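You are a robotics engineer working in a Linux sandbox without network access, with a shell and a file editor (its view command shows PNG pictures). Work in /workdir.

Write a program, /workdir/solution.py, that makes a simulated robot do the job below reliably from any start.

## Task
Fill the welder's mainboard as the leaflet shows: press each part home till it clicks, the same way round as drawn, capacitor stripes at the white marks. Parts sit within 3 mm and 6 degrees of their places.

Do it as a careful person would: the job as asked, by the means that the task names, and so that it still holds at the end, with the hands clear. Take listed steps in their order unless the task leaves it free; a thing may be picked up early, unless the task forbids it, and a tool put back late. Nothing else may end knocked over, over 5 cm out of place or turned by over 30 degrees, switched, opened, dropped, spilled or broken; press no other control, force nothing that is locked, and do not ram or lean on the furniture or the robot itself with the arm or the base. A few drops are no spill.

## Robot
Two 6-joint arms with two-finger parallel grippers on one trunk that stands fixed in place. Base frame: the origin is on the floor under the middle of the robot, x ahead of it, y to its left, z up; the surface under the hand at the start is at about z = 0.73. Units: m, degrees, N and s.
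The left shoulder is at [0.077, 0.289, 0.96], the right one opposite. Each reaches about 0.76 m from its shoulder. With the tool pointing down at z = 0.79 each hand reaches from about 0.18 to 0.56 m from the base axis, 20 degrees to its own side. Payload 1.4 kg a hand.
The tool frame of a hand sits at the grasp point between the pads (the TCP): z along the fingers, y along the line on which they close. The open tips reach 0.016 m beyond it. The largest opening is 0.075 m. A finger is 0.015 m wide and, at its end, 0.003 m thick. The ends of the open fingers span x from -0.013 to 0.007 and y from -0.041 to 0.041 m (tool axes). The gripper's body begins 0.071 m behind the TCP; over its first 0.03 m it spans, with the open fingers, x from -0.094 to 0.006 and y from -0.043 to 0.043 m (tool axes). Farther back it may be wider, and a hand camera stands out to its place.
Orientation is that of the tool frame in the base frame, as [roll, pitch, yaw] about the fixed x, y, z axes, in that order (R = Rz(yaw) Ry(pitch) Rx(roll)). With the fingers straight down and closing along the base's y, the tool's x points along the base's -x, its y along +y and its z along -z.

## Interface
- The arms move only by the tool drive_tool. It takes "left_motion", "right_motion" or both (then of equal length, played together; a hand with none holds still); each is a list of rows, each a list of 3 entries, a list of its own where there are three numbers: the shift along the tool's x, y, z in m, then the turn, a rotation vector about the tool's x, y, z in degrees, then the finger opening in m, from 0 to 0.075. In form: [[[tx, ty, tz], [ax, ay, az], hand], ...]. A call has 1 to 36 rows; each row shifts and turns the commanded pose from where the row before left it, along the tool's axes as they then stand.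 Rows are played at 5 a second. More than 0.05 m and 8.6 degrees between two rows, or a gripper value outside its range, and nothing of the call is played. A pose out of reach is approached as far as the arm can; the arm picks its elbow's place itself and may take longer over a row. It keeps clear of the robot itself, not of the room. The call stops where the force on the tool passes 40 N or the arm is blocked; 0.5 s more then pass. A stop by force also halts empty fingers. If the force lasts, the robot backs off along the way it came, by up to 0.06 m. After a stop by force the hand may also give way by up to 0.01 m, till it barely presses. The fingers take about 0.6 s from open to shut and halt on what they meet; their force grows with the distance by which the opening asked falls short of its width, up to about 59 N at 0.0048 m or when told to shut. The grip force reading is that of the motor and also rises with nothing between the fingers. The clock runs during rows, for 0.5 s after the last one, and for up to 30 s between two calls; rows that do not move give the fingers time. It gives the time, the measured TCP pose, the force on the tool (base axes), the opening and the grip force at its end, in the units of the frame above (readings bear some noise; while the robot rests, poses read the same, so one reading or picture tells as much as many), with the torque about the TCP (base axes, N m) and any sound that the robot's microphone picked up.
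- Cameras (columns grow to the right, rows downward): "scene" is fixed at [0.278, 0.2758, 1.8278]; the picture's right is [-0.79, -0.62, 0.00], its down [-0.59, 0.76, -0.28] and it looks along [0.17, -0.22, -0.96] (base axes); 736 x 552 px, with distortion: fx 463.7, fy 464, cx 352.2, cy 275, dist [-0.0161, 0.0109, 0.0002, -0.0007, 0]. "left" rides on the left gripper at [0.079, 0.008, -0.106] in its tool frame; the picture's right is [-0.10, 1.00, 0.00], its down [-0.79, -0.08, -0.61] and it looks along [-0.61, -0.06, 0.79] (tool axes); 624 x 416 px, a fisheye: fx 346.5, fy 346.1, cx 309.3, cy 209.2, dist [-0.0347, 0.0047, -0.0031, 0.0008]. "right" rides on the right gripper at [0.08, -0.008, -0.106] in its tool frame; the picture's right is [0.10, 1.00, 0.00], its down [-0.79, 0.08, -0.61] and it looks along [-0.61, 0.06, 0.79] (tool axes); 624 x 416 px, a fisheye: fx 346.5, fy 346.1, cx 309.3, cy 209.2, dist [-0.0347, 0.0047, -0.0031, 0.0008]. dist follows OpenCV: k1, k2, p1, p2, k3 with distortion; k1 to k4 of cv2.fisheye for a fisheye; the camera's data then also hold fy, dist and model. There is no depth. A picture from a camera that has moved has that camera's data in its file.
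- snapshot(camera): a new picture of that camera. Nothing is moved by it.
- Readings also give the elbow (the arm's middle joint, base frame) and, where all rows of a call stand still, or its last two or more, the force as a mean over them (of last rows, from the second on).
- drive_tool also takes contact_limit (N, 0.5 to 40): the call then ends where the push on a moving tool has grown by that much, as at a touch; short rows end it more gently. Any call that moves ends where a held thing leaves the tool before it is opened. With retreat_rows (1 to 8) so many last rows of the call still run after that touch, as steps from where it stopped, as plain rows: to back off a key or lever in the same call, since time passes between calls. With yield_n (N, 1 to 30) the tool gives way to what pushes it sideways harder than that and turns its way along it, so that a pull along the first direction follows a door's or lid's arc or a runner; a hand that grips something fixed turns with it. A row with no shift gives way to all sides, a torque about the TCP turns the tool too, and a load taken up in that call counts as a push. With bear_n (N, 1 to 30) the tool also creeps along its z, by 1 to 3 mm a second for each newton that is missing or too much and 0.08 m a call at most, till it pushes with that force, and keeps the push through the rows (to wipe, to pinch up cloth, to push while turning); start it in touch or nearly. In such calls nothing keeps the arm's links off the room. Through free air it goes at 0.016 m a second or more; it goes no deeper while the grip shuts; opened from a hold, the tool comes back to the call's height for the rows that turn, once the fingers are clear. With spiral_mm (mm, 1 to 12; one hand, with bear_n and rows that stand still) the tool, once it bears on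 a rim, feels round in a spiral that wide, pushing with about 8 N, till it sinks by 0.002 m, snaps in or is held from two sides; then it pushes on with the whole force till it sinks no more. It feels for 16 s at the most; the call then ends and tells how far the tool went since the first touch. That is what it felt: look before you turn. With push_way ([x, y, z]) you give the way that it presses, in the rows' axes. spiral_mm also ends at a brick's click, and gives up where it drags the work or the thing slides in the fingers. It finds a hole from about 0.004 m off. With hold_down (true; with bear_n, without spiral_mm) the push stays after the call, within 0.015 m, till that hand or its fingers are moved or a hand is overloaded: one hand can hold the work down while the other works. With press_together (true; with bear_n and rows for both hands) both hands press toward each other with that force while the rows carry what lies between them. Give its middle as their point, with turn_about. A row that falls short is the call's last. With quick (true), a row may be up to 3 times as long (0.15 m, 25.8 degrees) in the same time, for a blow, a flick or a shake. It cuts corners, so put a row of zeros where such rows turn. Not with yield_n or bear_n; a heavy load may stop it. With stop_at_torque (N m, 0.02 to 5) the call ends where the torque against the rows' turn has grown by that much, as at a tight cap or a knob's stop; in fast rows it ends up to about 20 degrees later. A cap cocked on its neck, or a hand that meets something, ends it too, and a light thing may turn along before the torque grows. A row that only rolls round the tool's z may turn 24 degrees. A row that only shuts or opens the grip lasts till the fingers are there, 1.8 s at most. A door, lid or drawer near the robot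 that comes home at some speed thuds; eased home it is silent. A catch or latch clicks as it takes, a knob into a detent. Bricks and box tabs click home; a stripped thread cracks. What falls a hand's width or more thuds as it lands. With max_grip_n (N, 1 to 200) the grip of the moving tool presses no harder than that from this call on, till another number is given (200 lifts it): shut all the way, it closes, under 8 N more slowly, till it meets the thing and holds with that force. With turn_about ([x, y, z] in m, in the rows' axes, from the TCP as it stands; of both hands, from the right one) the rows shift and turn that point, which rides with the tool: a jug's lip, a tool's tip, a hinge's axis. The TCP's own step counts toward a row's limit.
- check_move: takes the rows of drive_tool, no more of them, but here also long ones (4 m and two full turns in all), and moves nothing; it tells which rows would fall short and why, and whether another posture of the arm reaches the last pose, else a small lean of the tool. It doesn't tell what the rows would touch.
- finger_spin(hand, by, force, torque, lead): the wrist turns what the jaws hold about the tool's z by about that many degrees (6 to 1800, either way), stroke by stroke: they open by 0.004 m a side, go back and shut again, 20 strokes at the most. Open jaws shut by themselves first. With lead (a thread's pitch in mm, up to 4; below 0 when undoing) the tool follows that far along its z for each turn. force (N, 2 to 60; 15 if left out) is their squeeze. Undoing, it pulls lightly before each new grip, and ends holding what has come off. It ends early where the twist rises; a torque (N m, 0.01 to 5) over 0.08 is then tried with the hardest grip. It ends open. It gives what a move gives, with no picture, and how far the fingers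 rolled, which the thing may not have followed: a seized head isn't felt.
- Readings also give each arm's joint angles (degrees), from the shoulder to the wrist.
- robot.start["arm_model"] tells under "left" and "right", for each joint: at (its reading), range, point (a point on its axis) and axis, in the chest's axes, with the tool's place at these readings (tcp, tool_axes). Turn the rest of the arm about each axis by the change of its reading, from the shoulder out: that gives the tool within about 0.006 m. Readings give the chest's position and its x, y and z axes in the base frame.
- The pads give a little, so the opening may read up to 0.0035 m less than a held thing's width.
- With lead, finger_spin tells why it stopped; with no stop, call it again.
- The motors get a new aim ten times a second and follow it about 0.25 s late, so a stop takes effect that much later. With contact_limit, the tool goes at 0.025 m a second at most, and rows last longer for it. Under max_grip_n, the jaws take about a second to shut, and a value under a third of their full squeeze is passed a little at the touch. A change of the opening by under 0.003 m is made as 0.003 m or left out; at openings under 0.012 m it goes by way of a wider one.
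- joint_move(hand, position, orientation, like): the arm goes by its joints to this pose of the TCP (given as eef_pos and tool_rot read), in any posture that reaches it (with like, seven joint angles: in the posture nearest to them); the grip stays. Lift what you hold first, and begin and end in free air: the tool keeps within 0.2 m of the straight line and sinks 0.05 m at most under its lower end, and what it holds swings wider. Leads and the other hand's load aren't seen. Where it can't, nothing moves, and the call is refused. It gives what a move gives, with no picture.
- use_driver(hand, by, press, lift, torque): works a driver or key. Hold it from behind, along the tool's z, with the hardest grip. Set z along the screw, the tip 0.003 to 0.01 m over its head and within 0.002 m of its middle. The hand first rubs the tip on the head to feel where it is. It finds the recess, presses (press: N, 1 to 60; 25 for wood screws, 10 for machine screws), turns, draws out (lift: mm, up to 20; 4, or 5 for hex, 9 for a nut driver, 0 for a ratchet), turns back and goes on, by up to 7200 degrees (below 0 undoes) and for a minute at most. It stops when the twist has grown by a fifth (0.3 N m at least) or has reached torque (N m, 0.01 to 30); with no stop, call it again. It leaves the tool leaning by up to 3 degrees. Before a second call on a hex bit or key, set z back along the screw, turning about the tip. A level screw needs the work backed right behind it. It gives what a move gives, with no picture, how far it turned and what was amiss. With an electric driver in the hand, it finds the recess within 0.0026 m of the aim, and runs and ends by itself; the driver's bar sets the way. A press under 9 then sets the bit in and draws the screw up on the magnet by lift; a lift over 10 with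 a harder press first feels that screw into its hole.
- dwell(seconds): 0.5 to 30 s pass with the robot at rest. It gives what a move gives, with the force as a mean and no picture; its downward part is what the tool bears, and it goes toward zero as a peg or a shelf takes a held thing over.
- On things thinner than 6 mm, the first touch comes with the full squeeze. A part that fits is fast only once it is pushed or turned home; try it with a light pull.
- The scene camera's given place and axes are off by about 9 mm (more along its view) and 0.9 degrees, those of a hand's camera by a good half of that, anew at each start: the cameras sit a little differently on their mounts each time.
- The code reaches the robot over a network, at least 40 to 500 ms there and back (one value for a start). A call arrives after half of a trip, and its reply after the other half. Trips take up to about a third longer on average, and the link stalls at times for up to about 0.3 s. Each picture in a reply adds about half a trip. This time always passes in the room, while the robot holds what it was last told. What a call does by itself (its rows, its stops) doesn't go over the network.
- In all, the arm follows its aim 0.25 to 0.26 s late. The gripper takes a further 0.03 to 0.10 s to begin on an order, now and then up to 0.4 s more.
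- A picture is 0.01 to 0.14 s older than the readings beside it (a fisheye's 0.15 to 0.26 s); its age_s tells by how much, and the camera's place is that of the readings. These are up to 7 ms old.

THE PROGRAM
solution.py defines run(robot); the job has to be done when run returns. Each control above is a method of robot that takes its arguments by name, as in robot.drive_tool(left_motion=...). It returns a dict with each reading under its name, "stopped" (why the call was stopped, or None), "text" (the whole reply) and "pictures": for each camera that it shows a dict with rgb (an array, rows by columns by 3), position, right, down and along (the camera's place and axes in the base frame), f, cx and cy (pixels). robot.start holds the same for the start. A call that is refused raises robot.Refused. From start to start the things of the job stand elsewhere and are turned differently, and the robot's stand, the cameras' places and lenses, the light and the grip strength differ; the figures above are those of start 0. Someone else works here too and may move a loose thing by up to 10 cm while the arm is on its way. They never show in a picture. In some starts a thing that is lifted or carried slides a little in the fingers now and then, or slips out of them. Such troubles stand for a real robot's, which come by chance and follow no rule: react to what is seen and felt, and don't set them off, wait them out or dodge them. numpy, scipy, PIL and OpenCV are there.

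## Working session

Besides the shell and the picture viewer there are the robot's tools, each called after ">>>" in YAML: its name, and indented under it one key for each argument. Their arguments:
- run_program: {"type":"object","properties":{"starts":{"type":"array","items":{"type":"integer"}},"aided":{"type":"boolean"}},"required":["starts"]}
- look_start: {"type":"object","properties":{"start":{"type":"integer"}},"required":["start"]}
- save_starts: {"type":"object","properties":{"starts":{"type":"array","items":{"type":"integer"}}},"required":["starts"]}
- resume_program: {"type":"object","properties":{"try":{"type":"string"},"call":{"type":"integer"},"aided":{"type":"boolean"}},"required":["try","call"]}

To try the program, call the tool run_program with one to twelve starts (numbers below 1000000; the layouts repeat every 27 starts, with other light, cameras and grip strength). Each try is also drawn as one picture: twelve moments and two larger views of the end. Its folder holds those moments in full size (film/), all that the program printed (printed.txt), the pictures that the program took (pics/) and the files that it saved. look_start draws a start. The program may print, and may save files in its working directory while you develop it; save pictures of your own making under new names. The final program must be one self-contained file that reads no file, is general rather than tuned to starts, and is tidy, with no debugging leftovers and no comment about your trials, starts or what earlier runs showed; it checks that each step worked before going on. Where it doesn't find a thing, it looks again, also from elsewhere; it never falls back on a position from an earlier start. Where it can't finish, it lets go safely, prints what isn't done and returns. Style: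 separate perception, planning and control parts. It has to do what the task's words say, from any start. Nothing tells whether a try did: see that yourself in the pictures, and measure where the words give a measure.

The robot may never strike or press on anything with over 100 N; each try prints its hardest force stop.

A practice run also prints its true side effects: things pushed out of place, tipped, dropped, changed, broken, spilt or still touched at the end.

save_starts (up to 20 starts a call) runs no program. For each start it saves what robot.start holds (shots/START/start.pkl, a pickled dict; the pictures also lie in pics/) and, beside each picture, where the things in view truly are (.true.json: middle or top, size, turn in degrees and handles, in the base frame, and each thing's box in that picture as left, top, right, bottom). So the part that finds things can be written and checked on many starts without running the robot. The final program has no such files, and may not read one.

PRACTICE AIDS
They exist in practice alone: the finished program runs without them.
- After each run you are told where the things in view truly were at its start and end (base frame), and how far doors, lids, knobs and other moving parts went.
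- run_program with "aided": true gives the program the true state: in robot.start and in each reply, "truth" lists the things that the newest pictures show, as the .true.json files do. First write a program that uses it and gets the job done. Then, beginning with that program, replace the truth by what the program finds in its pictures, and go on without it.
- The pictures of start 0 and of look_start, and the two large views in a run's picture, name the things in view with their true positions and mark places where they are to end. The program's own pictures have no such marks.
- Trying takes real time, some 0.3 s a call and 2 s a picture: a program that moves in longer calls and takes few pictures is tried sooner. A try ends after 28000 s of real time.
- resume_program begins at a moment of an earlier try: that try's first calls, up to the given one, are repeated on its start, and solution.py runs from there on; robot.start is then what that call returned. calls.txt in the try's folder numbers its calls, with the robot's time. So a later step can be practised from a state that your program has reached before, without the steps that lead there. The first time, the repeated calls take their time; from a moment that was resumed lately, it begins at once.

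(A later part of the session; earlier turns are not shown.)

```bash
cd /workdir/dev; cat src/g_job.py
```

```text
# --------------------------------------------------------------------- Job

TRAVEL, APPROACH, CREEP = 35 * MM, 12 * MM, 4 * MM
# Tool poses on the left side, as x, y, z, yaw and tilt.
PARKED = (0.32, 0.46, 0.96, 0, 0)
BOARD_VIEWS = ((0.36, 0.2, 0.96, -22, 14), (0.5, 0.1, 0.92, 0, 15))
TABLE_VIEWS = ((0.5, 0.3, 0.94, 0, 8), (0.49, 0.47, 0.94, 0, 8), (0.33, 0.46, 0.95, 0, 0), (0.34, 0.27, 0.95, 0, 0))
OTHER_VIEWS = ((0.33, 0.08, 0.95, 0, 0), (0.46, 0.05, 0.94, 0, 5), (0.43, 0.2, 0.95, -25, 8), (0.42, 0.38, 0.96, 25, 5))
MOUNT_VIEWS = ((TABLE_VIEWS[3], BOARD_VIEWS[0]), (OTHER_VIEWS[0], TABLE_VIEWS[3]))
AIM_LEEWAY = np.array([1.2 * MM, 1.2 * MM, 2.5 * MM, 1.3 * DEG, 1.3 * DEG, 0.6 * DEG])
GRASP_LEEWAY = np.array([1.8 * MM, 1.8 * MM, 1.3 * MM, 2 * DEG, 2 * DEG, 2 * DEG])
# How far from its corner, along and across, a part may seem to be when it is truly there.
CORNER_LEEWAY = np.array([2.5, 5.0]) * MM
# Newtons down and toward the corner, and degrees of pitch, as a part is pressed home.
PRESSES = ((13, 1, 0), (19, 0, 0), (25, 0, 0), (30, 0, 0), (26, 0, -4), (28, 0, 8), (30, 0, -4))
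PAD_GIVE = 0.7 * MM
ROUNDS = 16


def station(hand, view):
    x, y, z, yaw, tilt = view
    return tool_pose((x, SIDES[hand] * y, z), SIDES[hand] * yaw * DEG, tilt * DEG)


def pinched(kind, grip):
    """The nearest pose in the tool's frame in which a part lies squarely between the pads."""
    along = grip[:3, 2 if kind.round else np.argmax(np.abs(grip[1, :3]))]
    wanted = along * ([1, 0, 1] if kind.round else [0, 1, 0])
    rotation = turn(np.cross(along, wanted / np.linalg.norm(wanted))) @ grip[:3, :3]
    return pose(apply(grip, kind.middle) * [1, 0, 1] - rotation @ kind.middle, rotation)


class Dropped(Exception):
    """The part has left the fingers."""


class Worker:
    """One arm with its camera, and the part that it holds.

    taken is that part's pose in the tool's frame as it was grasped or has slid to since; grip, as it was last seen.
    """

    def __init__(self, robot, planner, hand):
        self.hand, self.planner, self.calibration, self.scene = hand, planner, planner.calibration, planner.scene
        self.arm = Arm(robot, hand, self.calibration)
        self.eye = Eye(robot, self.arm)
        self.kind = self.grip = self.taken = None
        self.like = ""  #dev

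    def carry_level(self):
        return (TABLE if self.scene.board is None else self.scene.table()) + BOARD_HEIGHT + CARRY_HEIGHT

    def rise(self):
        """Straight up, till the fingers and what they hold are above everything."""
        arm = self.arm
        for _ in range(3):
            tool = arm.tool()
            lowest = apply(self.part(), self.kind.outline)[:, 2].min() if self.kind else tool[2, 3] - 16 * MM
            if lowest < self.carry_level() - 10 * MM:
                with contextlib.suppress(Halted):
                    arm.glide((shifted(tool, UP * (self.carry_level() - lowest)), APPROACH))
        arm.correction = HERE
        arm.regain_step()

    def cross(self, goal, *legs):
        """Move the tool over everything to a goal; a wide turn goes by the middle of the two postures."""
        arm, way = self.arm, [goal]
        self.rise()
        if angle_between(arm.tool(), goal) > 60 * DEG:
            middle = arm.tool((arm.links + self.planner.posture(self.hand, goal)[0]) / 2)
            way.insert(0, at_height(middle, max(arm.tool()[2, 3], goal[2, 3]) + 15 * MM))
        self.check_hold()
        arm.glide(*[(stage, TRAVEL) for stage in way], *legs)
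        self.check_hold()

    def travel(self, spot):
        """Go to a station; False if the arm is stopped on the way."""
        try:
            self.cross(station(self.hand, spot))
        except Halted:
            return False
        return True

    def settle_eye(self):
        """Find the camera's place on the hand, from one pair of stations or else from another."""
        fits = []
        for spots in MOUNT_VIEWS:
            views = []
            for opening, spot in zip((WIDEST, 0), spots):
                self.arm.jaw = opening
                self.travel(spot)
                views.append(self.eye.look())
            fits.append(find_mount(*views))
            say("mount", self.hand, round(float(fits[-1].likeness), 2), mmdeg(step_between(self.eye.nominal, fits[-1].frame)))  #dev
            if fits[-1].likeness > 0.55:
                break
        self.eye.mount = max(fits, key=lambda fit: fit.likeness).frame

    def survey(self, spots):
        """Look from these stations, to place the board and the parts."""
        arm, eye, scene = self.arm, self.eye, self.scene
        self.rise()
        arm.jaw = 0
        for spot in filter(self.travel, spots):
            view = eye.look()
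            if self.calibration.board is None:
                scene.board = view.guess_board()
            self.sight_board(view, view.fit_board(scene, rough=True))
            if self.calibration.board is not None:
                scene.place_stand(view.paper_votes(scene))
                if spot not in BOARD_VIEWS:
                    Search(view, scene).run()

    def sight_board(self, view, fit):
        """Learn the arm's errors from the board's fit in a view."""
        seen = inverse(view.mount) @ fit.frame
        if fit.likeness > 0.55 and self.calibration.sight(self.hand, self.arm.links, seen, fit.information):
            self.scene.move_board(self.calibration.board)
            view.hold(self.arm.tool(), view.mount)

    def approach(self, pick):
        """Go over a part and look; False if things have changed since the plan was made."""
        scene, item = self.scene, pick.item
        self.rise()
        self.arm.jaw = WIDEST
        lookout = self.planner.lookout(pick)
        self.cross(at_height(lookout, self.carry_level() + 16 * MM), (lookout, APPROACH))
        view = self.eye.look()
        self.sight_board(view, view.fit_board(scene))
        before = item.frame
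        new = Search(view, scene).run()
        say("look", item in scene.loose, item.frame is not before, [(i.kind.name, i.frame[:3, 3].round(3)) for i in new], mmdeg(pose_error(before, item.frame)), round(float(item.likeness), 2))  #dev
        return (item in scene.loose and np.linalg.norm(item.frame[:3, 3] - before[:3, 3]) < 12 * MM
                and all(np.linalg.norm(other.centre() - item.centre()) > 0.12 for other in new))

    def sight_part(self, pick):
        """Correct a part's pose from close by; False if it isn't seen there."""
        view, item = self.eye.look(), pick.item
        prior = spread((3, 3, 0.3 if pick.grasp.flat else 2), (0.5, 0.5, 2))
        fit = view.fit_item(item, view.scenery(self.scene, item), prior, reach=14)
        note("down", kind=item.kind.name, frame=fit.frame, height=self.arm.tool()[2, 3] - item.frame[2, 3])  #dev
        say("down", mmdeg(pose_error(self.arm.tool(), item.frame @ pick.grasp.tool)), mmdeg(pose_error(item.frame, fit.frame)), round(float(fit.likeness), 2))  #dev
        if fit.likeness > 0.4:
            item.frame = upright(fit.frame[:3, 3], yaw_of(fit.frame))
        return fit.likeness > 0.4

    def close_in(self, pick, height):
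        """Bring the open fingers to this height over their grasp, by sight; False if they don't get there."""
        arm, item, grasp = self.arm, pick.item, pick.grasp
        item.frame = item.squared()
        goal = shifted(item.frame @ grasp.tool, UP * height)
        arm.glide((shifted(goal, UP * 4 * MM), 8 * MM))
        if grasp.flat and not height:
            # The fingers end at the table, so a light touch tells its height.
            arm.creep(shifted(goal, -6 * MM * UP))
            item.frame = at_height(item.frame, arm.tool()[2, 3] - grasp.tool[2, 3] + grasp.tips)
        if not self.sight_part(pick):
            return False
        goal = shifted(item.frame @ grasp.tool, UP * height)
        for _ in range(4):
            if not arm.steer(goal, GRASP_LEEWAY * [1, 1, 6 if height else 1, 1, 1, 1]):
                break
        return np.linalg.norm(pose_error(arm.tool(), goal)[:2 if height else 3]) < 5 * MM

    def pick(self, plan):
        """Take hold of a part that the hand has approached; False if the fingers don't get it."""
        arm, item, grasp = self.arm, plan.pick.item, plan.pick.grasp
        opening = grasp.width + 2 * plan.pick.gap
        arm.jaw = min(opening, WIDEST)
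        above = item.kind.size[2] + 22 * MM - grasp.tool[2, 3]
        if not (self.close_in(plan.pick, above) and self.close_in(plan.pick, 0)):
            return False
        grip = pinched(item.kind, inverse(arm.tool()) @ item.frame)
        arm.set_jaw(0)
        say("shut", round(arm.opening / MM, 1), round(grasp.width / MM, 1), mmdeg(pose_error(arm.tool(), item.frame @ grasp.tool)))  #dev
        held = (grasp.width - 5 * MM if plan.place else 2 * MM) < arm.opening < grasp.width + 3 * MM
        if not held or self.crosswise(item, grasp):
            arm.set_jaw(opening)
            return False
        if grasp.flat and plan.place:
            item.frame = arm.tool() @ grip
            self.sight_part(plan.pick)
            grip = pinched(item.kind, inverse(arm.tool()) @ item.frame)
        self.scene.loose.remove(item)
        arm.sounds.clear()
        self.kind, self.grip, self.taken = item.kind, grip, grip
        note("taken", kind=item.kind.name, taken=self.taken)  #dev
        return True

    def crosswise(self, item, grasp):
        """The cover looks square; if the fingers find it a quarter turn off, correct its pose and say so."""
        mean = COVER.size[:2].mean()
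        if item.kind is not COVER or (self.arm.opening + PAD_GIVE > mean) == (grasp.width > mean):
            return False
        say("crosswise")  #dev
        item.frame = min((item.frame @ upright(0, quarter * DEG) for quarter in (-90, 90)),
                         key=lambda frame: angle_between(frame, self.scene.board))
        return True

    def clicked(self):
        return self.arm.sounds[-1:] == ["snap"]

    def check_hold(self):
        if self.kind and self.arm.opening < 2 * MM:
            raise Dropped

    def part(self):
        return self.arm.tool() @ self.grip

    def move_part(self, goal, pace):
        self.arm.glide((goal @ inverse(self.grip), pace))
        self.check_hold()

    def carry(self, goal):
        self.cross(at_height(goal, self.carry_level()) @ inverse(self.grip))

    def let_go(self, opening):
        if self.kind:
            self.scene.sought = Item(self.kind, self.part())
        self.kind = self.grip = self.taken = None
        with contextlib.suppress(Halted):
            self.arm.set_jaw(opening)
        self.rise()

    def set_down(self, plan):
        """Stand the held part on the table; one that is rolled on the way has to be looked for afterwards."""
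        arm, release = self.arm, plan.pick.release
        rolled = release is not plan.pick.grasp
        if rolled:
            self.kind, self.grip = release.kind, inverse(release.tool)
        self.carry(plan.spot)
        if not rolled:
            self.find_held(self.eye.look())
        with contextlib.suppress(Halted):
            self.move_part(shifted(plan.spot, UP * 14 * MM), APPROACH)
            for _ in range(2):
                arm.steer(shifted(plan.spot, UP * 10 * MM) @ inverse(self.grip), 1.5 * GRASP_LEEWAY)
            arm.creep(shifted(plan.spot, -3 * MM * UP) @ inverse(self.grip))
            arm.bear(self.grip[:3, 3], -4 * UP, -UP, rows=3)
            arm.relax()
        self.check_hold()
        part = self.part()
        say("set down", mmdeg(pose_error(plan.spot, part)), self.like, arm.reply[self.hand + "_force"])  #dev
        if part[2, 3] > plan.spot[2, 3] + 20 * MM:
            raise Halted
        if not rolled:
            frame = upright((*part[:2, 3], self.scene.table()), yaw_of(part))
            self.scene.loose.append(Item(self.kind, frame, plan.pick.item.stray))
        self.let_go(release.width + 2 * plan.drop.gap)

    def observe(self, learn=False):
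        """Find the held part and the board in a new picture, and correct the arm's pose; False without the board."""
        arm, scene = self.arm, self.scene
        self.check_hold()
        view = self.eye.look()
        held = [Body(self.kind.pieces, view.mount @ self.grip)]
        board = view.fit_board(scene, extra=held)
        if board.likeness < 0.45:
            board = max(board, view.fit_board(scene, True, held), key=lambda fit: fit.likeness)
        if board.likeness > 0.35:
            arm.correction = HERE
            if learn:
                self.sight_board(view, board)
            arm.correction = scene.board @ inverse(board.frame) @ view.mount @ inverse(arm.tool())
        view.hold(arm.tool(), view.mount)
        self.find_held(view)
        note("observe", kind=KINDS.index(self.kind), part=view.mount @ self.grip, board=board.frame, filled=[LEAFLET.index(p) for p in scene.filled], grip=self.taken, sboard=scene.board)  #dev
        self.like = f"b{board.likeness:.2f} " + self.like  #dev
        return board.likeness > 0.35

    def find_held(self, view):
        fit, slid = view.find_held(self.kind, self.taken, self.scene)
        self.grip = inverse(view.mount) @ fit.frame
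        self.like = f"p{fit.likeness:.2f} {step_between(self.taken, self.grip)[2] / MM:.1f}" + f" SLIP {mmdeg(step_between(self.taken, self.grip))}" * slid  #dev
        if slid:
            self.taken = pinched(self.kind, self.grip)

    def seat_error(self, place, point=np.zeros(3)):
        """How far a point of the held part is from where it belongs, in the board's axes."""
        return apply(inverse(self.scene.board @ place.seat) @ self.part(), point) - point

    def report(self, tag, place, entry):  #dev
        say(tag.ljust(6), (self.seat_error(place, entry.corner) / MM).round(1), (step_between(self.scene.board @ place.seat, self.part())[3:] / DEG).round(1), self.like, "SNAP" * self.clicked(), f"F{self.arm.reply[self.hand + '_force'][2]}" * (tag[0] == "F"))  #dev
        self.like = ""  #dev

    def touch_down(self, place, entry):
        """Set the part's low corner down inside the socket; False if the board isn't seen."""
        arm, goal = self.arm, self.scene.board @ place.seat @ entry.frame
        for height, pace in ((20 * MM, APPROACH), (8 * MM, CREEP)):
            self.move_part(shifted(goal, UP * height + [2 * MM, 0, 0]), pace)
            seen = self.observe()
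            self.report("hover", place, entry)  #dev
        if not seen:
            return False
        for _ in range(5):
            if not arm.nudge(self.grip, goal, 5 * MM, AIM_LEEWAY):
                break
        self.report("aim", place, entry)  #dev
        corner = apply(self.grip, entry.corner)
        arm.lower(corner, self.part()[2, 3] - goal[2, 3] + 2 * MM)
        arm.bear(corner, -2.5 * UP, -UP, rows=2)
        self.report("touch", place, entry)  #dev
        return True

    def sweep(self, place, entry):
        """Slide the part's low corner along both walls into the socket's corner; False if it isn't there."""
        arm, seat = self.arm, self.scene.board @ place.seat
        ways = [seat[:3, axis] * entry.sweep[axis] for axis in (1, 0) if entry.sweep[axis]]
        if not ways or self.clicked():
            return True
        for force, down in ((4.5, 3.3), (7, 4.3)):
            for way in ways:
                goal = shifted(arm.tool(), way * (way @ seat[:3, :3] @ entry.short))
                push = force * way + 1.5 * (sum(ways) - way) * (way is not ways[0]) - down * UP
                arm.bear(apply(self.grip, entry.corner), push, way - 0.5 * UP, goal)
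            self.observe()
            self.report("sweep", place, entry)  #dev
            beyond = (self.seat_error(place, entry.corner) * entry.sweep)[:2] / CORNER_LEEWAY
            if beyond.min() > -0.5 or beyond.max() > 1:
                break
        # Glare may mislead the eye alike each time, so it is trusted less at later attempts.
        return np.all(beyond < [1 + 0.4 * entry.attempt, 1]) and beyond.min() > -1.5

    def press(self, place, entry):
        """Right the part in its corner and press it home, harder and harder and at last rocking, till it clicks."""
        arm, seat, foot = self.arm, self.scene.board @ place.seat, self.grip[:3, 3]
        aside = seat[:3, :3] @ entry.sweep
        righted = turned(self.part(), entry.corner, pose_error(self.part(), seat)[3:])
        arm.bear(foot, -6 * UP + 2.5 * aside, -UP, righted @ inverse(self.grip), rows=8)
        self.report("F6", place, entry)  #dev
        for force, share, pitch in PRESSES:
            if self.clicked() or np.abs(self.seat_error(place)[:2]).max() > (7 + 0.4 * force) * MM:
                break
            self.check_hold()
            rocked = turned(arm.tool(), foot, seat[:3, 0] * pitch * DEG)
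            with contextlib.suppress(Halted):
                arm.bear(foot, -force * UP + share * aside, -UP, rocked if pitch else None)
            self.report(f"F{force:.0f}", place, entry)  #dev
        arm.relax()

    def seat(self, place, entry):
        """One try at a socket; a part that springs out again is pressed once more."""
        with contextlib.suppress(Halted):
            if self.touch_down(place, entry) and self.sweep(place, entry):
                self.press(place, entry)
        with contextlib.suppress(Halted):
            if self.arm.sounds[-2:] == ["snap", "pop"]:
                self.press(place, entry)
        return self.clicked()

    def insert(self, plan):
        """Bring the held part home and let go of it; False if it is still in the hand."""
        place, taken = plan.place, self.taken
        self.carry(self.scene.board @ place.seat)
        for attempt in range(len(ENTRIES)):
            self.observe(learn=not attempt)
            slid = step_between(taken, self.taken)
            if np.linalg.norm(slid[:3]) > 8 * MM or np.linalg.norm(slid[3:]) > 8 * DEG:
                say("regrasp", self.like)  #dev
                break
            if self.seat(place, Entry(place.kind, plan.side, attempt)):
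                say("RESULT", place.label, attempt)  #dev
                self.let_go(plan.pick.grasp.width + 2 * plan.drop.gap)
                if not self.clicked():
                    raise Dropped
                self.scene.filled.append(place)
                return True
            self.observe()  #dev
            self.report("end", place, Entry(place.kind, plan.side, attempt))  #dev
            self.rise()
        return False


class Job:
    """The whole task: which hand does what, and what is tried after a mishap."""

    def __init__(self, robot):
        self.robot, self.scene = robot, Scene()
        self.planner = Planner(Calibration({hand: Chain(robot.start, hand) for hand in SIDES}), self.scene)
        self.workers = {hand: Worker(robot, self.planner, hand) for hand in SIDES}
        self.active = None

    def park(self):
        if self.active:
            self.active.travel(PARKED)

    def use(self, hand):
        """Only one arm at a time is over the table; a stop of one resets the command of the other."""
        worker = self.workers[hand]
        if worker is not self.active:
            self.park()
            self.active, worker.arm.in_step = worker, False
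        return worker

    def begin(self):
        """Survey the table; False if the board isn't found."""
        for hand, worker in self.workers.items():
            worker.arm.jump(worker.arm.reach(station(hand, PARKED))[0])
        for spots in (BOARD_VIEWS + TABLE_VIEWS, OTHER_VIEWS + BOARD_VIEWS + TABLE_VIEWS):
            for hand in reversed(SIDES):
                self.use(hand).settle_eye()
                self.use(hand).survey(spots)
            say("missing", {kind.name: self.scene.missing(kind) for kind in KINDS if self.scene.missing(kind)})  #dev
            note("layout", board=self.scene.board, loose=[(KINDS.index(i.kind), i.frame) for i in self.scene.loose])  #dev
            if self.planner.calibration.board is not None:
                return True
        return False

    def search(self, kinds):
        """Look round, first where the part in work was last, till all parts of these kinds are found."""
        last = self.scene.sought.frame[:2, 3]
        for hand in sorted(SIDES, key=lambda hand: -SIDES[hand] * last[1]):
            ahead = last * [1, SIDES[hand]] - [0.08, 0]
            for spot in sorted(TABLE_VIEWS + OTHER_VIEWS, key=lambda spot: np.linalg.norm(spot[:2] - ahead)):
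                if all(self.scene.missing(kind) <= 0 for kind in kinds):
                    return
                self.use(hand).survey([spot])
                say("search", hand, spot, [(i.kind.name, i.frame[:3, 3].round(3), round(yaw_of(i.frame) / DEG), round(float(i.likeness), 2)) for i in self.scene.loose if i.stray])  #dev

    def choose(self, place):
        """The next plan for this place; if there is none, the parts round about are looked at afresh."""
        scene = self.scene
        self.search([place.kind])
        plan = self.planner.plan(place)
        for item in scene.items(place.kind) if plan is None else ():
            scene.sought = item
            scene.loose = [other for other in scene.loose if np.linalg.norm(other.centre() - item.centre()) > 0.15]
            self.search(KINDS)
        return plan or self.planner.plan(place) or self.planner.clearing(place)

    def carry_out(self, plan):
        """Follow a plan; True if it ends with the part home."""
        worker = self.use(plan.pick.hand)
        self.scene.sought = plan.pick.item
        if not worker.approach(plan.pick):
            return False
        self.planner.failed.append(plan.pick)
        if not worker.pick(plan):
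            return False
        if plan.place is None:
            self.planner.failed.pop()
            worker.set_down(plan)
        elif worker.insert(plan):
            return True
        else:
            say("RESULT", plan.place.label, "put back")  #dev
            worker.set_down(self.planner.put_back(plan))
        return False

    def free_hand(self, plan):
        """After a mishap: stand what the hand still holds on the table, open it and lift it."""
        worker = self.workers[plan.pick.hand]
        if worker.kind:
            with contextlib.suppress(Dropped, Halted):
                worker.check_hold()
                worker.set_down(self.planner.put_back(plan) if plan.place else plan)
        worker.let_go(max(worker.arm.jaw, plan.pick.grasp.width + 2 * plan.pick.gap))

    def fill(self, place):
        """Bring a part into this place if it is empty; the cover waits for the fuses under it."""
        scene, idle = self.scene, 0
        fuse_open = any(other.kind is FUSE and other not in scene.filled for other in LEAFLET)
        if place in scene.filled or (place.kind is COVER and fuse_open):
            return
        self.planner.failed.clear()
        scene.sought = Item(place.kind, scene.board)
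        for _ in range(ROUNDS):
            plan = self.choose(place)
            if plan is None:
                say("RESULT", place.label, "no plan")  #dev
                idle += 1
                if idle == 2:
                    return
                continue
            say("PLAN", place.label, plan.pick.hand, "tilt", round(tilt_of(plan.pick.grasp.tool) / DEG), "side", plan.side, "cost", round(plan.cost, 1), plan.pick.item.frame[:3, 3].round(3), "" if plan.place else f"DETOUR {plan.pick.item.kind.name} h{heading_of(plan.pick.item.frame @ plan.pick.grasp.tool) / DEG:.0f} -> {plan.pick.release.kind.name} {plan.spot[:2, 3].round(2)} h{heading_of(plan.spot @ plan.pick.release.tool) / DEG:.0f} t{tilt_of(plan.pick.release.tool) / DEG:.0f}")  #dev
            try:
                if self.carry_out(plan):
                    return
            except (Dropped, Halted, self.robot.Refused):
                say("RESULT", place.label, "mishap", _tb.format_exc().split("\n")[-2])  #dev
                scene.dropped.add(plan.pick.item.kind.base)
                self.free_hand(plan)
            except Exception:
                self.free_hand(plan)
                raise


def agenda():
    """The leaflet's order; a place that stays empty comes up again after the next one, and at the end."""
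    for index, place in enumerate(LEAFLET):
        yield place
        yield from LEAFLET[index - 1:index]
    yield from LEAFLET


def run(robot):
    job = Job(robot)
    try:
        if job.begin():
            for place in agenda():
                job.fill(place)
        job.park()
    except Exception as error:
        print(_tb.format_exc())  #dev
        print(f"Stopped early: {error!r}")
    undone = [place.label for place in LEAFLET if place not in job.scene.filled]
    print("Not seated: " + ", ".join(undone) if undone else "All parts are seated.")
```

```bash
cd /workdir/dev; cat src/e_planning.py
```

```text
# ---------------------------------------------------------------- Planning

SIDES = {"left": 1, "right": -1}
WIDEST = 0.075
CARRY_HEIGHT = 68 * MM
# The hand's camera, in the tool frame, has to stay ahead of the robot's body.
HAND_CAMERA = np.array([0.08, 0, -0.106])
BODY_FRONT = 0.21
# How far from a part its neighbours may be in the way of the hand or its camera.
HAND_ROOM = 0.16
# Successive tries at a socket: by how many mm the part comes down short, along and across.
ENTRIES = ((3.5, 5.0), (4.5, 7.5), (2.5, 2.5))
# The fuse clips leave room for only these shares of that.
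CRAMPED = {FUSE: (0.4, 0.55), COVER: (1, 0.6)}
ALL_ROUND = sorted(range(-150, 181, 30), key=abs)
# The arm is unsteady when its elbow is straighter than this.
ELBOW_SAFE = 33 * DEG


def bounds(frame, points):
    """The box round some points: its pose, half its size, and its edges' radius."""
    return frame @ pose((points.min(axis=0) + points.max(axis=0)) / 2), np.ptp(points, axis=0) / 2, 0.0


def part_box(kind, frame):
    return frame @ pose(kind.middle), kind.size / 2, kind.size[0] / 2 if kind.round else 0.0


class Obstacles:
    """Boxes round everything that stands on the table."""

    def __init__(self, scene, without=()):
        board = scene.board
        hulls = CRADLE.hulls + ([] if BARE_BOARD in without else BARE_BOARD.hulls)
        self.boxes = [bounds(board @ scene.stand, STAND.outline)]
        self.boxes += [bounds(board, triangles.reshape(-1, 3)) for triangles in hulls]
        self.boxes += [bounds(board @ place.frame, place.shape.outline) for place in LEAFLET if place not in without]
        self.boxes += [part_box(place.kind, board @ place.seat) for place in scene.filled if place not in without]
        self.boxes += [part_box(item.kind, item.frame) for item in scene.loose if item not in without]

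    def clearance(self, points):
        least, middle = 0.05, points.mean(axis=0)
        radius = np.linalg.norm(points - middle, axis=1).max()
        for frame, half, rounding in self.boxes:
            if np.linalg.norm(frame[:3, 3] - middle) < radius + np.linalg.norm(half) + least:
                beyond = np.abs(apply(inverse(frame), points)) - half + [rounding, rounding, 0]
                across = np.linalg.norm(np.maximum(beyond[:, :2], 0), axis=1) + np.minimum(beyond[:, :2].max(axis=1), 0)
                least = min(least, np.maximum(across - rounding, beyond[:, 2]).min())
        return least


class Grasp:
    """A way to hold a part: the tool's pose in the part's frame, and the width between the pads."""

    def __init__(self, kind, heading, tilt, tips=None):
        self.kind, self.tips = kind, kind.tips if tips is None else tips
        self.flat = self.tips < 3 * MM
        tool = tool_pose((0, 0, 0), heading, tilt)
        closing = tool[:3, 1]
        self.pinch = (kind.pinch + closing * (closing @ (kind.middle - kind.pinch))
                      + UP * max(self.tips + 5 * MM - kind.pinch[2], 0))
        height = self.tips + 16 * MM * np.cos(tilt) + 6.5 * MM * abs(np.sin(tilt))
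        self.tool = shifted(tool, self.pinch + tool[:3, 2] * (self.pinch[2] - height) / np.cos(tilt))
        self.width = kind.size[0] if kind.round else np.abs(closing) @ kind.size


class Roll:
    """The same hold once the part is rolled into another stance, but for a lean that it drops by itself."""

    def __init__(self, grasp, kind, lean):
        self.kind, self.width = kind, grasp.width
        tool = kind.attitude @ inverse(grasp.kind.attitude) @ grasp.tool
        self.tool = turned(tool, apply(inverse(grasp.tool), grasp.pinch), tool[:3, 1] * lean * np.sign(tilt_of(tool)))
        self.possible = abs(tool[2, 1]) < 0.15 and -47 * DEG < tilt_of(self.tool) < 52 * DEG


def plain_holds(kind):
    """Grasps to move a part by, each as (grasp, hold at the end, cost)."""
    headings = range(0, 360, 30 if kind.round else 90)
    highest = max(kind.size[2] - 11 * MM, kind.tips)
    heights = {kind.tips, min(kind.tips + 6 * MM, highest), highest}
    for heading, tilt, tips in itertools.product(headings, (*range(-30, 30, 10), *range(30, 55, 5)), heights):
        grasp = Grasp(kind, heading * DEG, tilt * DEG, tips)
        # A grasp high up would slip off a part that narrows there.
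        gripped = np.ptp(kind.outline[kind.outline[:, 2] > tips + 3 * MM] @ grasp.tool[:3, 1])
        if grasp.width < WIDEST - 10 * MM and (tips == kind.tips or gripped > grasp.width - 4 * MM):
            yield grasp, grasp, (tilt / 30) ** 2 + (tips - kind.tips) / (7 * MM) + (heading != 90)


def rolling_holds(kind):
    """Grasps to roll a toppled part a quarter turn toward upright."""
    targets = [stance for stance in kind.base.stances if stance.rolls == kind.rolls - 1]
    for heading, tilt, target in itertools.product(range(0, 360, 45 if kind.round else 90), (-40, -35, 40, 45), targets):
        grasp = Grasp(kind, heading * DEG, tilt * DEG)
        for lean in (0, 5, 10):
            roll = Roll(grasp, target, lean * DEG)
            if roll.possible:
                yield grasp, roll, (lean / 6) ** 2


class Entry:
    """A leaning pose over the seat, with one corner dipped in, short of the corner that it is swept into."""

    def __init__(self, kind, side, attempt=0):
        mating = kind.plug > 0
        self.side, self.attempt = side, attempt
        self.sweep = np.r_[mating * [side, 1], 0]
        self.short = self.sweep * np.r_[np.multiply(ENTRIES[attempt], CRAMPED.get(kind, 1)), 0] * MM
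        low = -self.sweep if kind.hollow else self.sweep
        lean = mating * np.array(kind.lean) * DEG
        self.corner = low * np.r_[kind.plug, 0] / 2
        rotation = turn([-low[1] * lean[1], low[0] * lean[0], 0])
        touch = self.corner - self.short + UP * (kind.rim - kind.home - mating.any() * MM)
        self.frame = pose(touch - rotation @ self.corner, rotation)


class Stop:
    """One end of a transfer: what it costs, and the gap to leave at each pad."""

    def __init__(self, cost=np.inf, gap=0.0):
        self.cost, self.gap = cost, gap


class Pick:
    """A hand's grasp on a part as it lies, and the hold in which it will set the part down."""

    def __init__(self, hand, item, grasp, stop, release=None):
        self.hand, self.item, self.grasp, self.release = hand, item, grasp, release or grasp
        self.cost, self.gap = stop.cost, stop.gap


class Plan:
    """How one hand takes one part to its place, or to a spot on the table."""

    def __init__(self, pick, drop, place=None, side=0, spot=None):
        self.pick, self.drop, self.place, self.side, self.spot = pick, drop, place, side, spot
        self.cost = pick.cost + drop.cost


def cheapest(options):
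    return min((option for option in options if option and option.cost < np.inf),
               key=lambda option: option.cost, default=None)


class Planner:
    """Chooses grasps that suit both where a part lies and where it goes."""

    def __init__(self, calibration, scene):
        self.calibration, self.scene = calibration, scene
        self.failed = []
        camera = Shape([block(75, 0, 50, 56, -128, -92, GREY)])
        self.skins = {}
        for hand in SIDES:
            gripper = Gripper(hand)
            self.skins[hand] = ({side: shape.skin(5 * MM) for side, shape in gripper.fingers.items()},
                                np.vstack([gripper.palm.skin(10 * MM), camera.skin(8 * MM)]))

    def hand_points(self, hand, tool, opening):
        fingers, body = self.skins[hand]
        return apply(tool, np.vstack([skin + [0, side * opening / 2, 0] for side, skin in fingers.items()] + [body]))

    def posture(self, hand, tool):
        """The joints for a tool pose, with the elbow up and the wrist unwound, and how far they miss it."""
        offset = tool[:2, 3] - self.calibration.chains[hand].points[0, :2]
        bearing = -np.arctan2(offset[1], offset[0])
        return self.calibration.reach(hand, tool, np.r_[bearing, np.radians([40, 75, 40, 90]), bearing])

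    def strain(self, hand, tool):
        """How awkward a tool pose is for the arm; infinite if it is out of reach."""
        if SIDES[hand] * tool[1, 3] < -0.15:
            return np.inf
        chain, (links, miss) = self.calibration.chains[hand], self.posture(hand, tool)
        ahead = apply(chain.forward(links), HAND_CAMERA)[0] - BODY_FRONT
        if miss > 0.5 * MM or ahead < 0 or links[ELBOW] < ELBOW_SAFE:
            return np.inf
        margin = np.minimum(links - chain.limits[0], chain.limits[1] - links) / DEG
        near_ends = np.maximum([8, 8, 32, 8, 8, 8] - margin, 0) / [3, 3, 7, 3, 3, 3]
        stretched = max(6 - 0.6 * (links[ELBOW] - ELBOW_SAFE) / DEG, 0)
        return (near_ends ** 2).sum() + stretched ** 2 + max(2.5 - ahead / (10 * MM), 0) ** 2

    def doubt(self, hand, grasp):
        """What has failed on this part makes the same grasp, and the same hand, dearer."""
        return sum(1.5 + 1.5 * np.allclose(pick.grasp.tool, grasp.tool) for pick in self.failed if pick.hand == hand)

    def lookout(self, pick):
        """A pose over a part from which the hand's camera sees it well."""
        tool = pick.item.frame @ pick.grasp.tool
        outward = (tool[:3, 3] - self.calibration.chains[pick.hand].points[0]) * [1, 1, 0]
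        outward /= np.linalg.norm(outward)
        above = at_height(tool, pick.item.frame[2, 3] + 85 * MM)[:3, 3]
        mild = np.clip(tilt_of(tool), -10 * DEG, 25 * DEG)
        options = [(tool_pose(above - back * MM * outward, heading_of(tool), tilt), back / 10 + 10 * abs(tilt - mild))
                   for back in (0, 20, 40, 60) for tilt in (mild, tilt_of(tool))]
        return min(options, key=lambda option: self.strain(pick.hand, option[0]) + option[1])[0]

    def stop(self, hand, grasp, frame, obstacles, widest, wanted, passing=()):
        """Rate a grasp on a part in this pose, and in those that it passes while held."""
        tool = frame @ grasp.tool
        others = [other @ grasp.tool for other in passing]
        cost = 0.0
        lifted = shifted(tool, UP * (self.scene.board[2, 3] + CARRY_HEIGHT - frame[2, 3]))
        for stage, weight in [(tool, 0.5), (lifted, 0.1)] + [(other, 0.5) for other in others]:
            cost += weight * self.strain(hand, stage)
            if cost == np.inf:
                return Stop()
        points = self.hand_points(hand, tool, grasp.width)
        if (points[:, 2] - 0.07 * np.linalg.norm(points - tool[:3, 3], axis=1)).min() < frame[2, 3] - 2 * MM:
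            return Stop()
        gap = min(max(obstacles.clearance(points) / 2, 2 * MM), widest, (WIDEST - grasp.width) / 2)
        room = min([gap, obstacles.clearance(self.hand_points(hand, tool, grasp.width + 2 * gap))]
                   + [obstacles.clearance(self.hand_points(hand, other, grasp.width)) for other in others])
        if room < 0.15 * wanted:
            return Stop()
        return Stop(cost + (5 * max(1 - room / wanted, 0)) ** 2 + 12 * (room < 0.4 * wanted), gap)

    def table_stop(self, hand, grasp, frame, obstacles):
        return self.stop(hand, grasp, frame, obstacles, 9 * MM, 6 * MM)

    def insertions(self, place):
        """Every hand, grasp and side by which a part can go into this place, with its rating."""
        kind, goal = place.kind, self.scene.board @ place.seat
        shared = [other for other in LEAFLET if set(other.label.split()) & set(place.label.split())]
        obstacles = Obstacles(self.scene, [BARE_BOARD] + shared + self.scene.on_table() + self.scene.items(kind))
        twists = (0, -15, 15, -30, 30, -45, 45) if kind.round else (0,)
        options = []
        for hand, twist, tilt in itertools.product(SIDES, twists, range(-5, 50, 5)):
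            if SIDES[hand] * goal[1, 3] > -0.1:
                grasp = Grasp(kind, (90 + twist) * DEG, tilt * DEG)
                drops = {side: self.stop(hand, grasp, goal, obstacles, 4 * MM, 4 * MM, [goal @ Entry(kind, side).frame])
                         for side in ((-1, 1) if kind.plug[0] else (0,))}
                side = min(drops, key=lambda side: drops[side].cost)
                drops[side].cost += ((tilt - (8 if kind is FUSE else 20)) / 14) ** 2 + (twist / 40) ** 2
                drops[side].cost += self.doubt(hand, grasp)
                if drops[side].cost < np.inf:
                    options.append((hand, grasp, side, drops[side]))
        return options

    def plan(self, place):
        """The best plan to bring a part to this place, or nearer to that; None if there is none."""
        items, insertions = self.scene.items(place.kind), self.insertions(place)
        fallen = [item for item in items if item not in self.scene.on_table()]
        standing = [item for item in items if not item.kind.rolls]
        for group in (fallen, standing, items):
            direct = cheapest(self.direct(item, place, insertions) for item in group if item in standing)
            if direct and direct.cost < min(drop.cost for *_, drop in insertions) + 9:
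                return direct
            detour = cheapest(self.righting(item, place) if item.kind.rolls else self.detour(item, place, insertions)
                              for item in group)
            if direct or detour:
                return detour if detour and (direct is None or detour.pick.cost < direct.pick.cost - 5) else direct
        return None

    def direct(self, item, place, insertions):
        obstacles = Obstacles(self.scene, [item])
        return cheapest(Plan(Pick(hand, item, grasp, self.table_stop(hand, grasp, item.frame, obstacles)), drop, place, side)
                        for hand, grasp, side, drop in insertions)

    def picks(self, item, holds, frame=None):
        """The best few of these holds on a part, as it lies or as it would lie in another pose."""
        obstacles, picks = Obstacles(self.scene, [item]), []
        for (grasp, release, cost), hand in itertools.product(holds, SIDES):
            stop = self.table_stop(hand, grasp, item.frame if frame is None else frame, obstacles)
            stop.cost += cost + self.doubt(hand, grasp)
            if stop.cost < np.inf:
                picks.append(Pick(hand, item, grasp, stop, release))
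        return sorted(picks, key=lambda pick: pick.cost)[:8]

    def spots(self, item, place, swings):
        """Free spots on the table, the roomiest and nearest first, each turned by these degrees from the place."""
        obstacles, goal = Obstacles(self.scene, [item]), self.scene.board @ place.seat
        around = np.c_[circle(0.5 * np.linalg.norm(item.kind.size[:2]), 12), np.zeros(12)]
        around = np.vstack([around, around + UP * BOARD_HEIGHT])
        grid = [np.array([x, y, self.scene.table()]) for x in np.arange(0.36, 0.6, 0.04) for y in row(23, 0.04)]
        room = [min(obstacles.clearance(around + point), 35 * MM) for point in grid]
        score = [np.linalg.norm(point - goal[:3, 3]) + 0.5 * np.linalg.norm(point - item.frame[:3, 3]) - 20 * gap
                 for point, gap in zip(grid, room)]
        return [upright(grid[index], yaw_of(goal) + swing * DEG)
                for index in np.argsort(score)[:60] if room[index] > 5 * MM for swing in swings]

    def handy_spots(self, item, place, insertions):
        """Those from which an upright part can go straight to its place."""
        obstacles = Obstacles(self.scene, [item])
        least = min((drop.cost for *_, drop in insertions), default=0)
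        for spot in self.spots(item, place, (0, 25, -25, 50, -50)):
            if any(self.table_stop(hand, grasp, spot, obstacles).cost + drop.cost < least + 5
                   for hand, grasp, _, drop in insertions if drop.cost < least + 4):
                yield spot

    def moving(self, picks, spots):
        """The best plan that takes a part by one of these picks to one of these spots."""
        if not picks:
            return None
        obstacles, best = Obstacles(self.scene, [picks[0].item]), None
        for count, spot in enumerate(spots):
            best = cheapest([best] + [Plan(pick, self.table_stop(pick.hand, pick.release, spot, obstacles), spot=spot)
                                      for pick in picks])
            if best and best.cost < picks[0].cost + 2 + count / 20:
                break
        return best

    def detour(self, item, place, insertions):
        """A plan that takes a part by any grasp, and stands it on a better spot."""
        picks = self.picks(item, plain_holds(item.kind))
        return (self.moving(picks, self.handy_spots(item, place, insertions))
                or self.moving(picks, self.spots(item, place, ALL_ROUND)))

    def righting(self, item, place):
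        """A plan that rolls a toppled part toward upright, or first lays it where that can be done."""
        holds, spots = list(rolling_holds(item.kind)), self.spots(item, place, ALL_ROUND)
        plan = self.moving(self.picks(item, holds), spots)
        if plan and plan.cost < 14:
            return plan
        handy = (spot for spot in spots if any(pick.cost < 4 + 3 * len(self.failed) for pick in self.picks(item, holds, spot)))
        return self.moving(self.picks(item, plain_holds(item.kind)), handy) or plan

    def clearing(self, place):
        """A plan that moves a neighbour away from a part that is hemmed in."""
        for item in self.scene.items(place.kind):
            def gap(frame):
                return np.linalg.norm(frame[:2, 3] - item.frame[:2, 3])

            for other in sorted(self.scene.loose, key=lambda other: gap(other.frame)):
                if other is not item and gap(other.frame) < HAND_ROOM:
                    spots = (spot for spot in self.spots(other, place, ALL_ROUND) if gap(spot) > 1.1 * HAND_ROOM)
                    plan = self.moving(self.picks(other, plain_holds(other.kind)), spots)
                    if plan:
                        return plan
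        return None

    def put_back(self, plan):
        """A plan to stand the part that is in the hand on the table again."""
        pick = plan.pick
        return (self.moving([pick], self.handy_spots(pick.item, plan.place, self.insertions(plan.place)))
                or Plan(pick, pick, spot=pick.item.frame))
```

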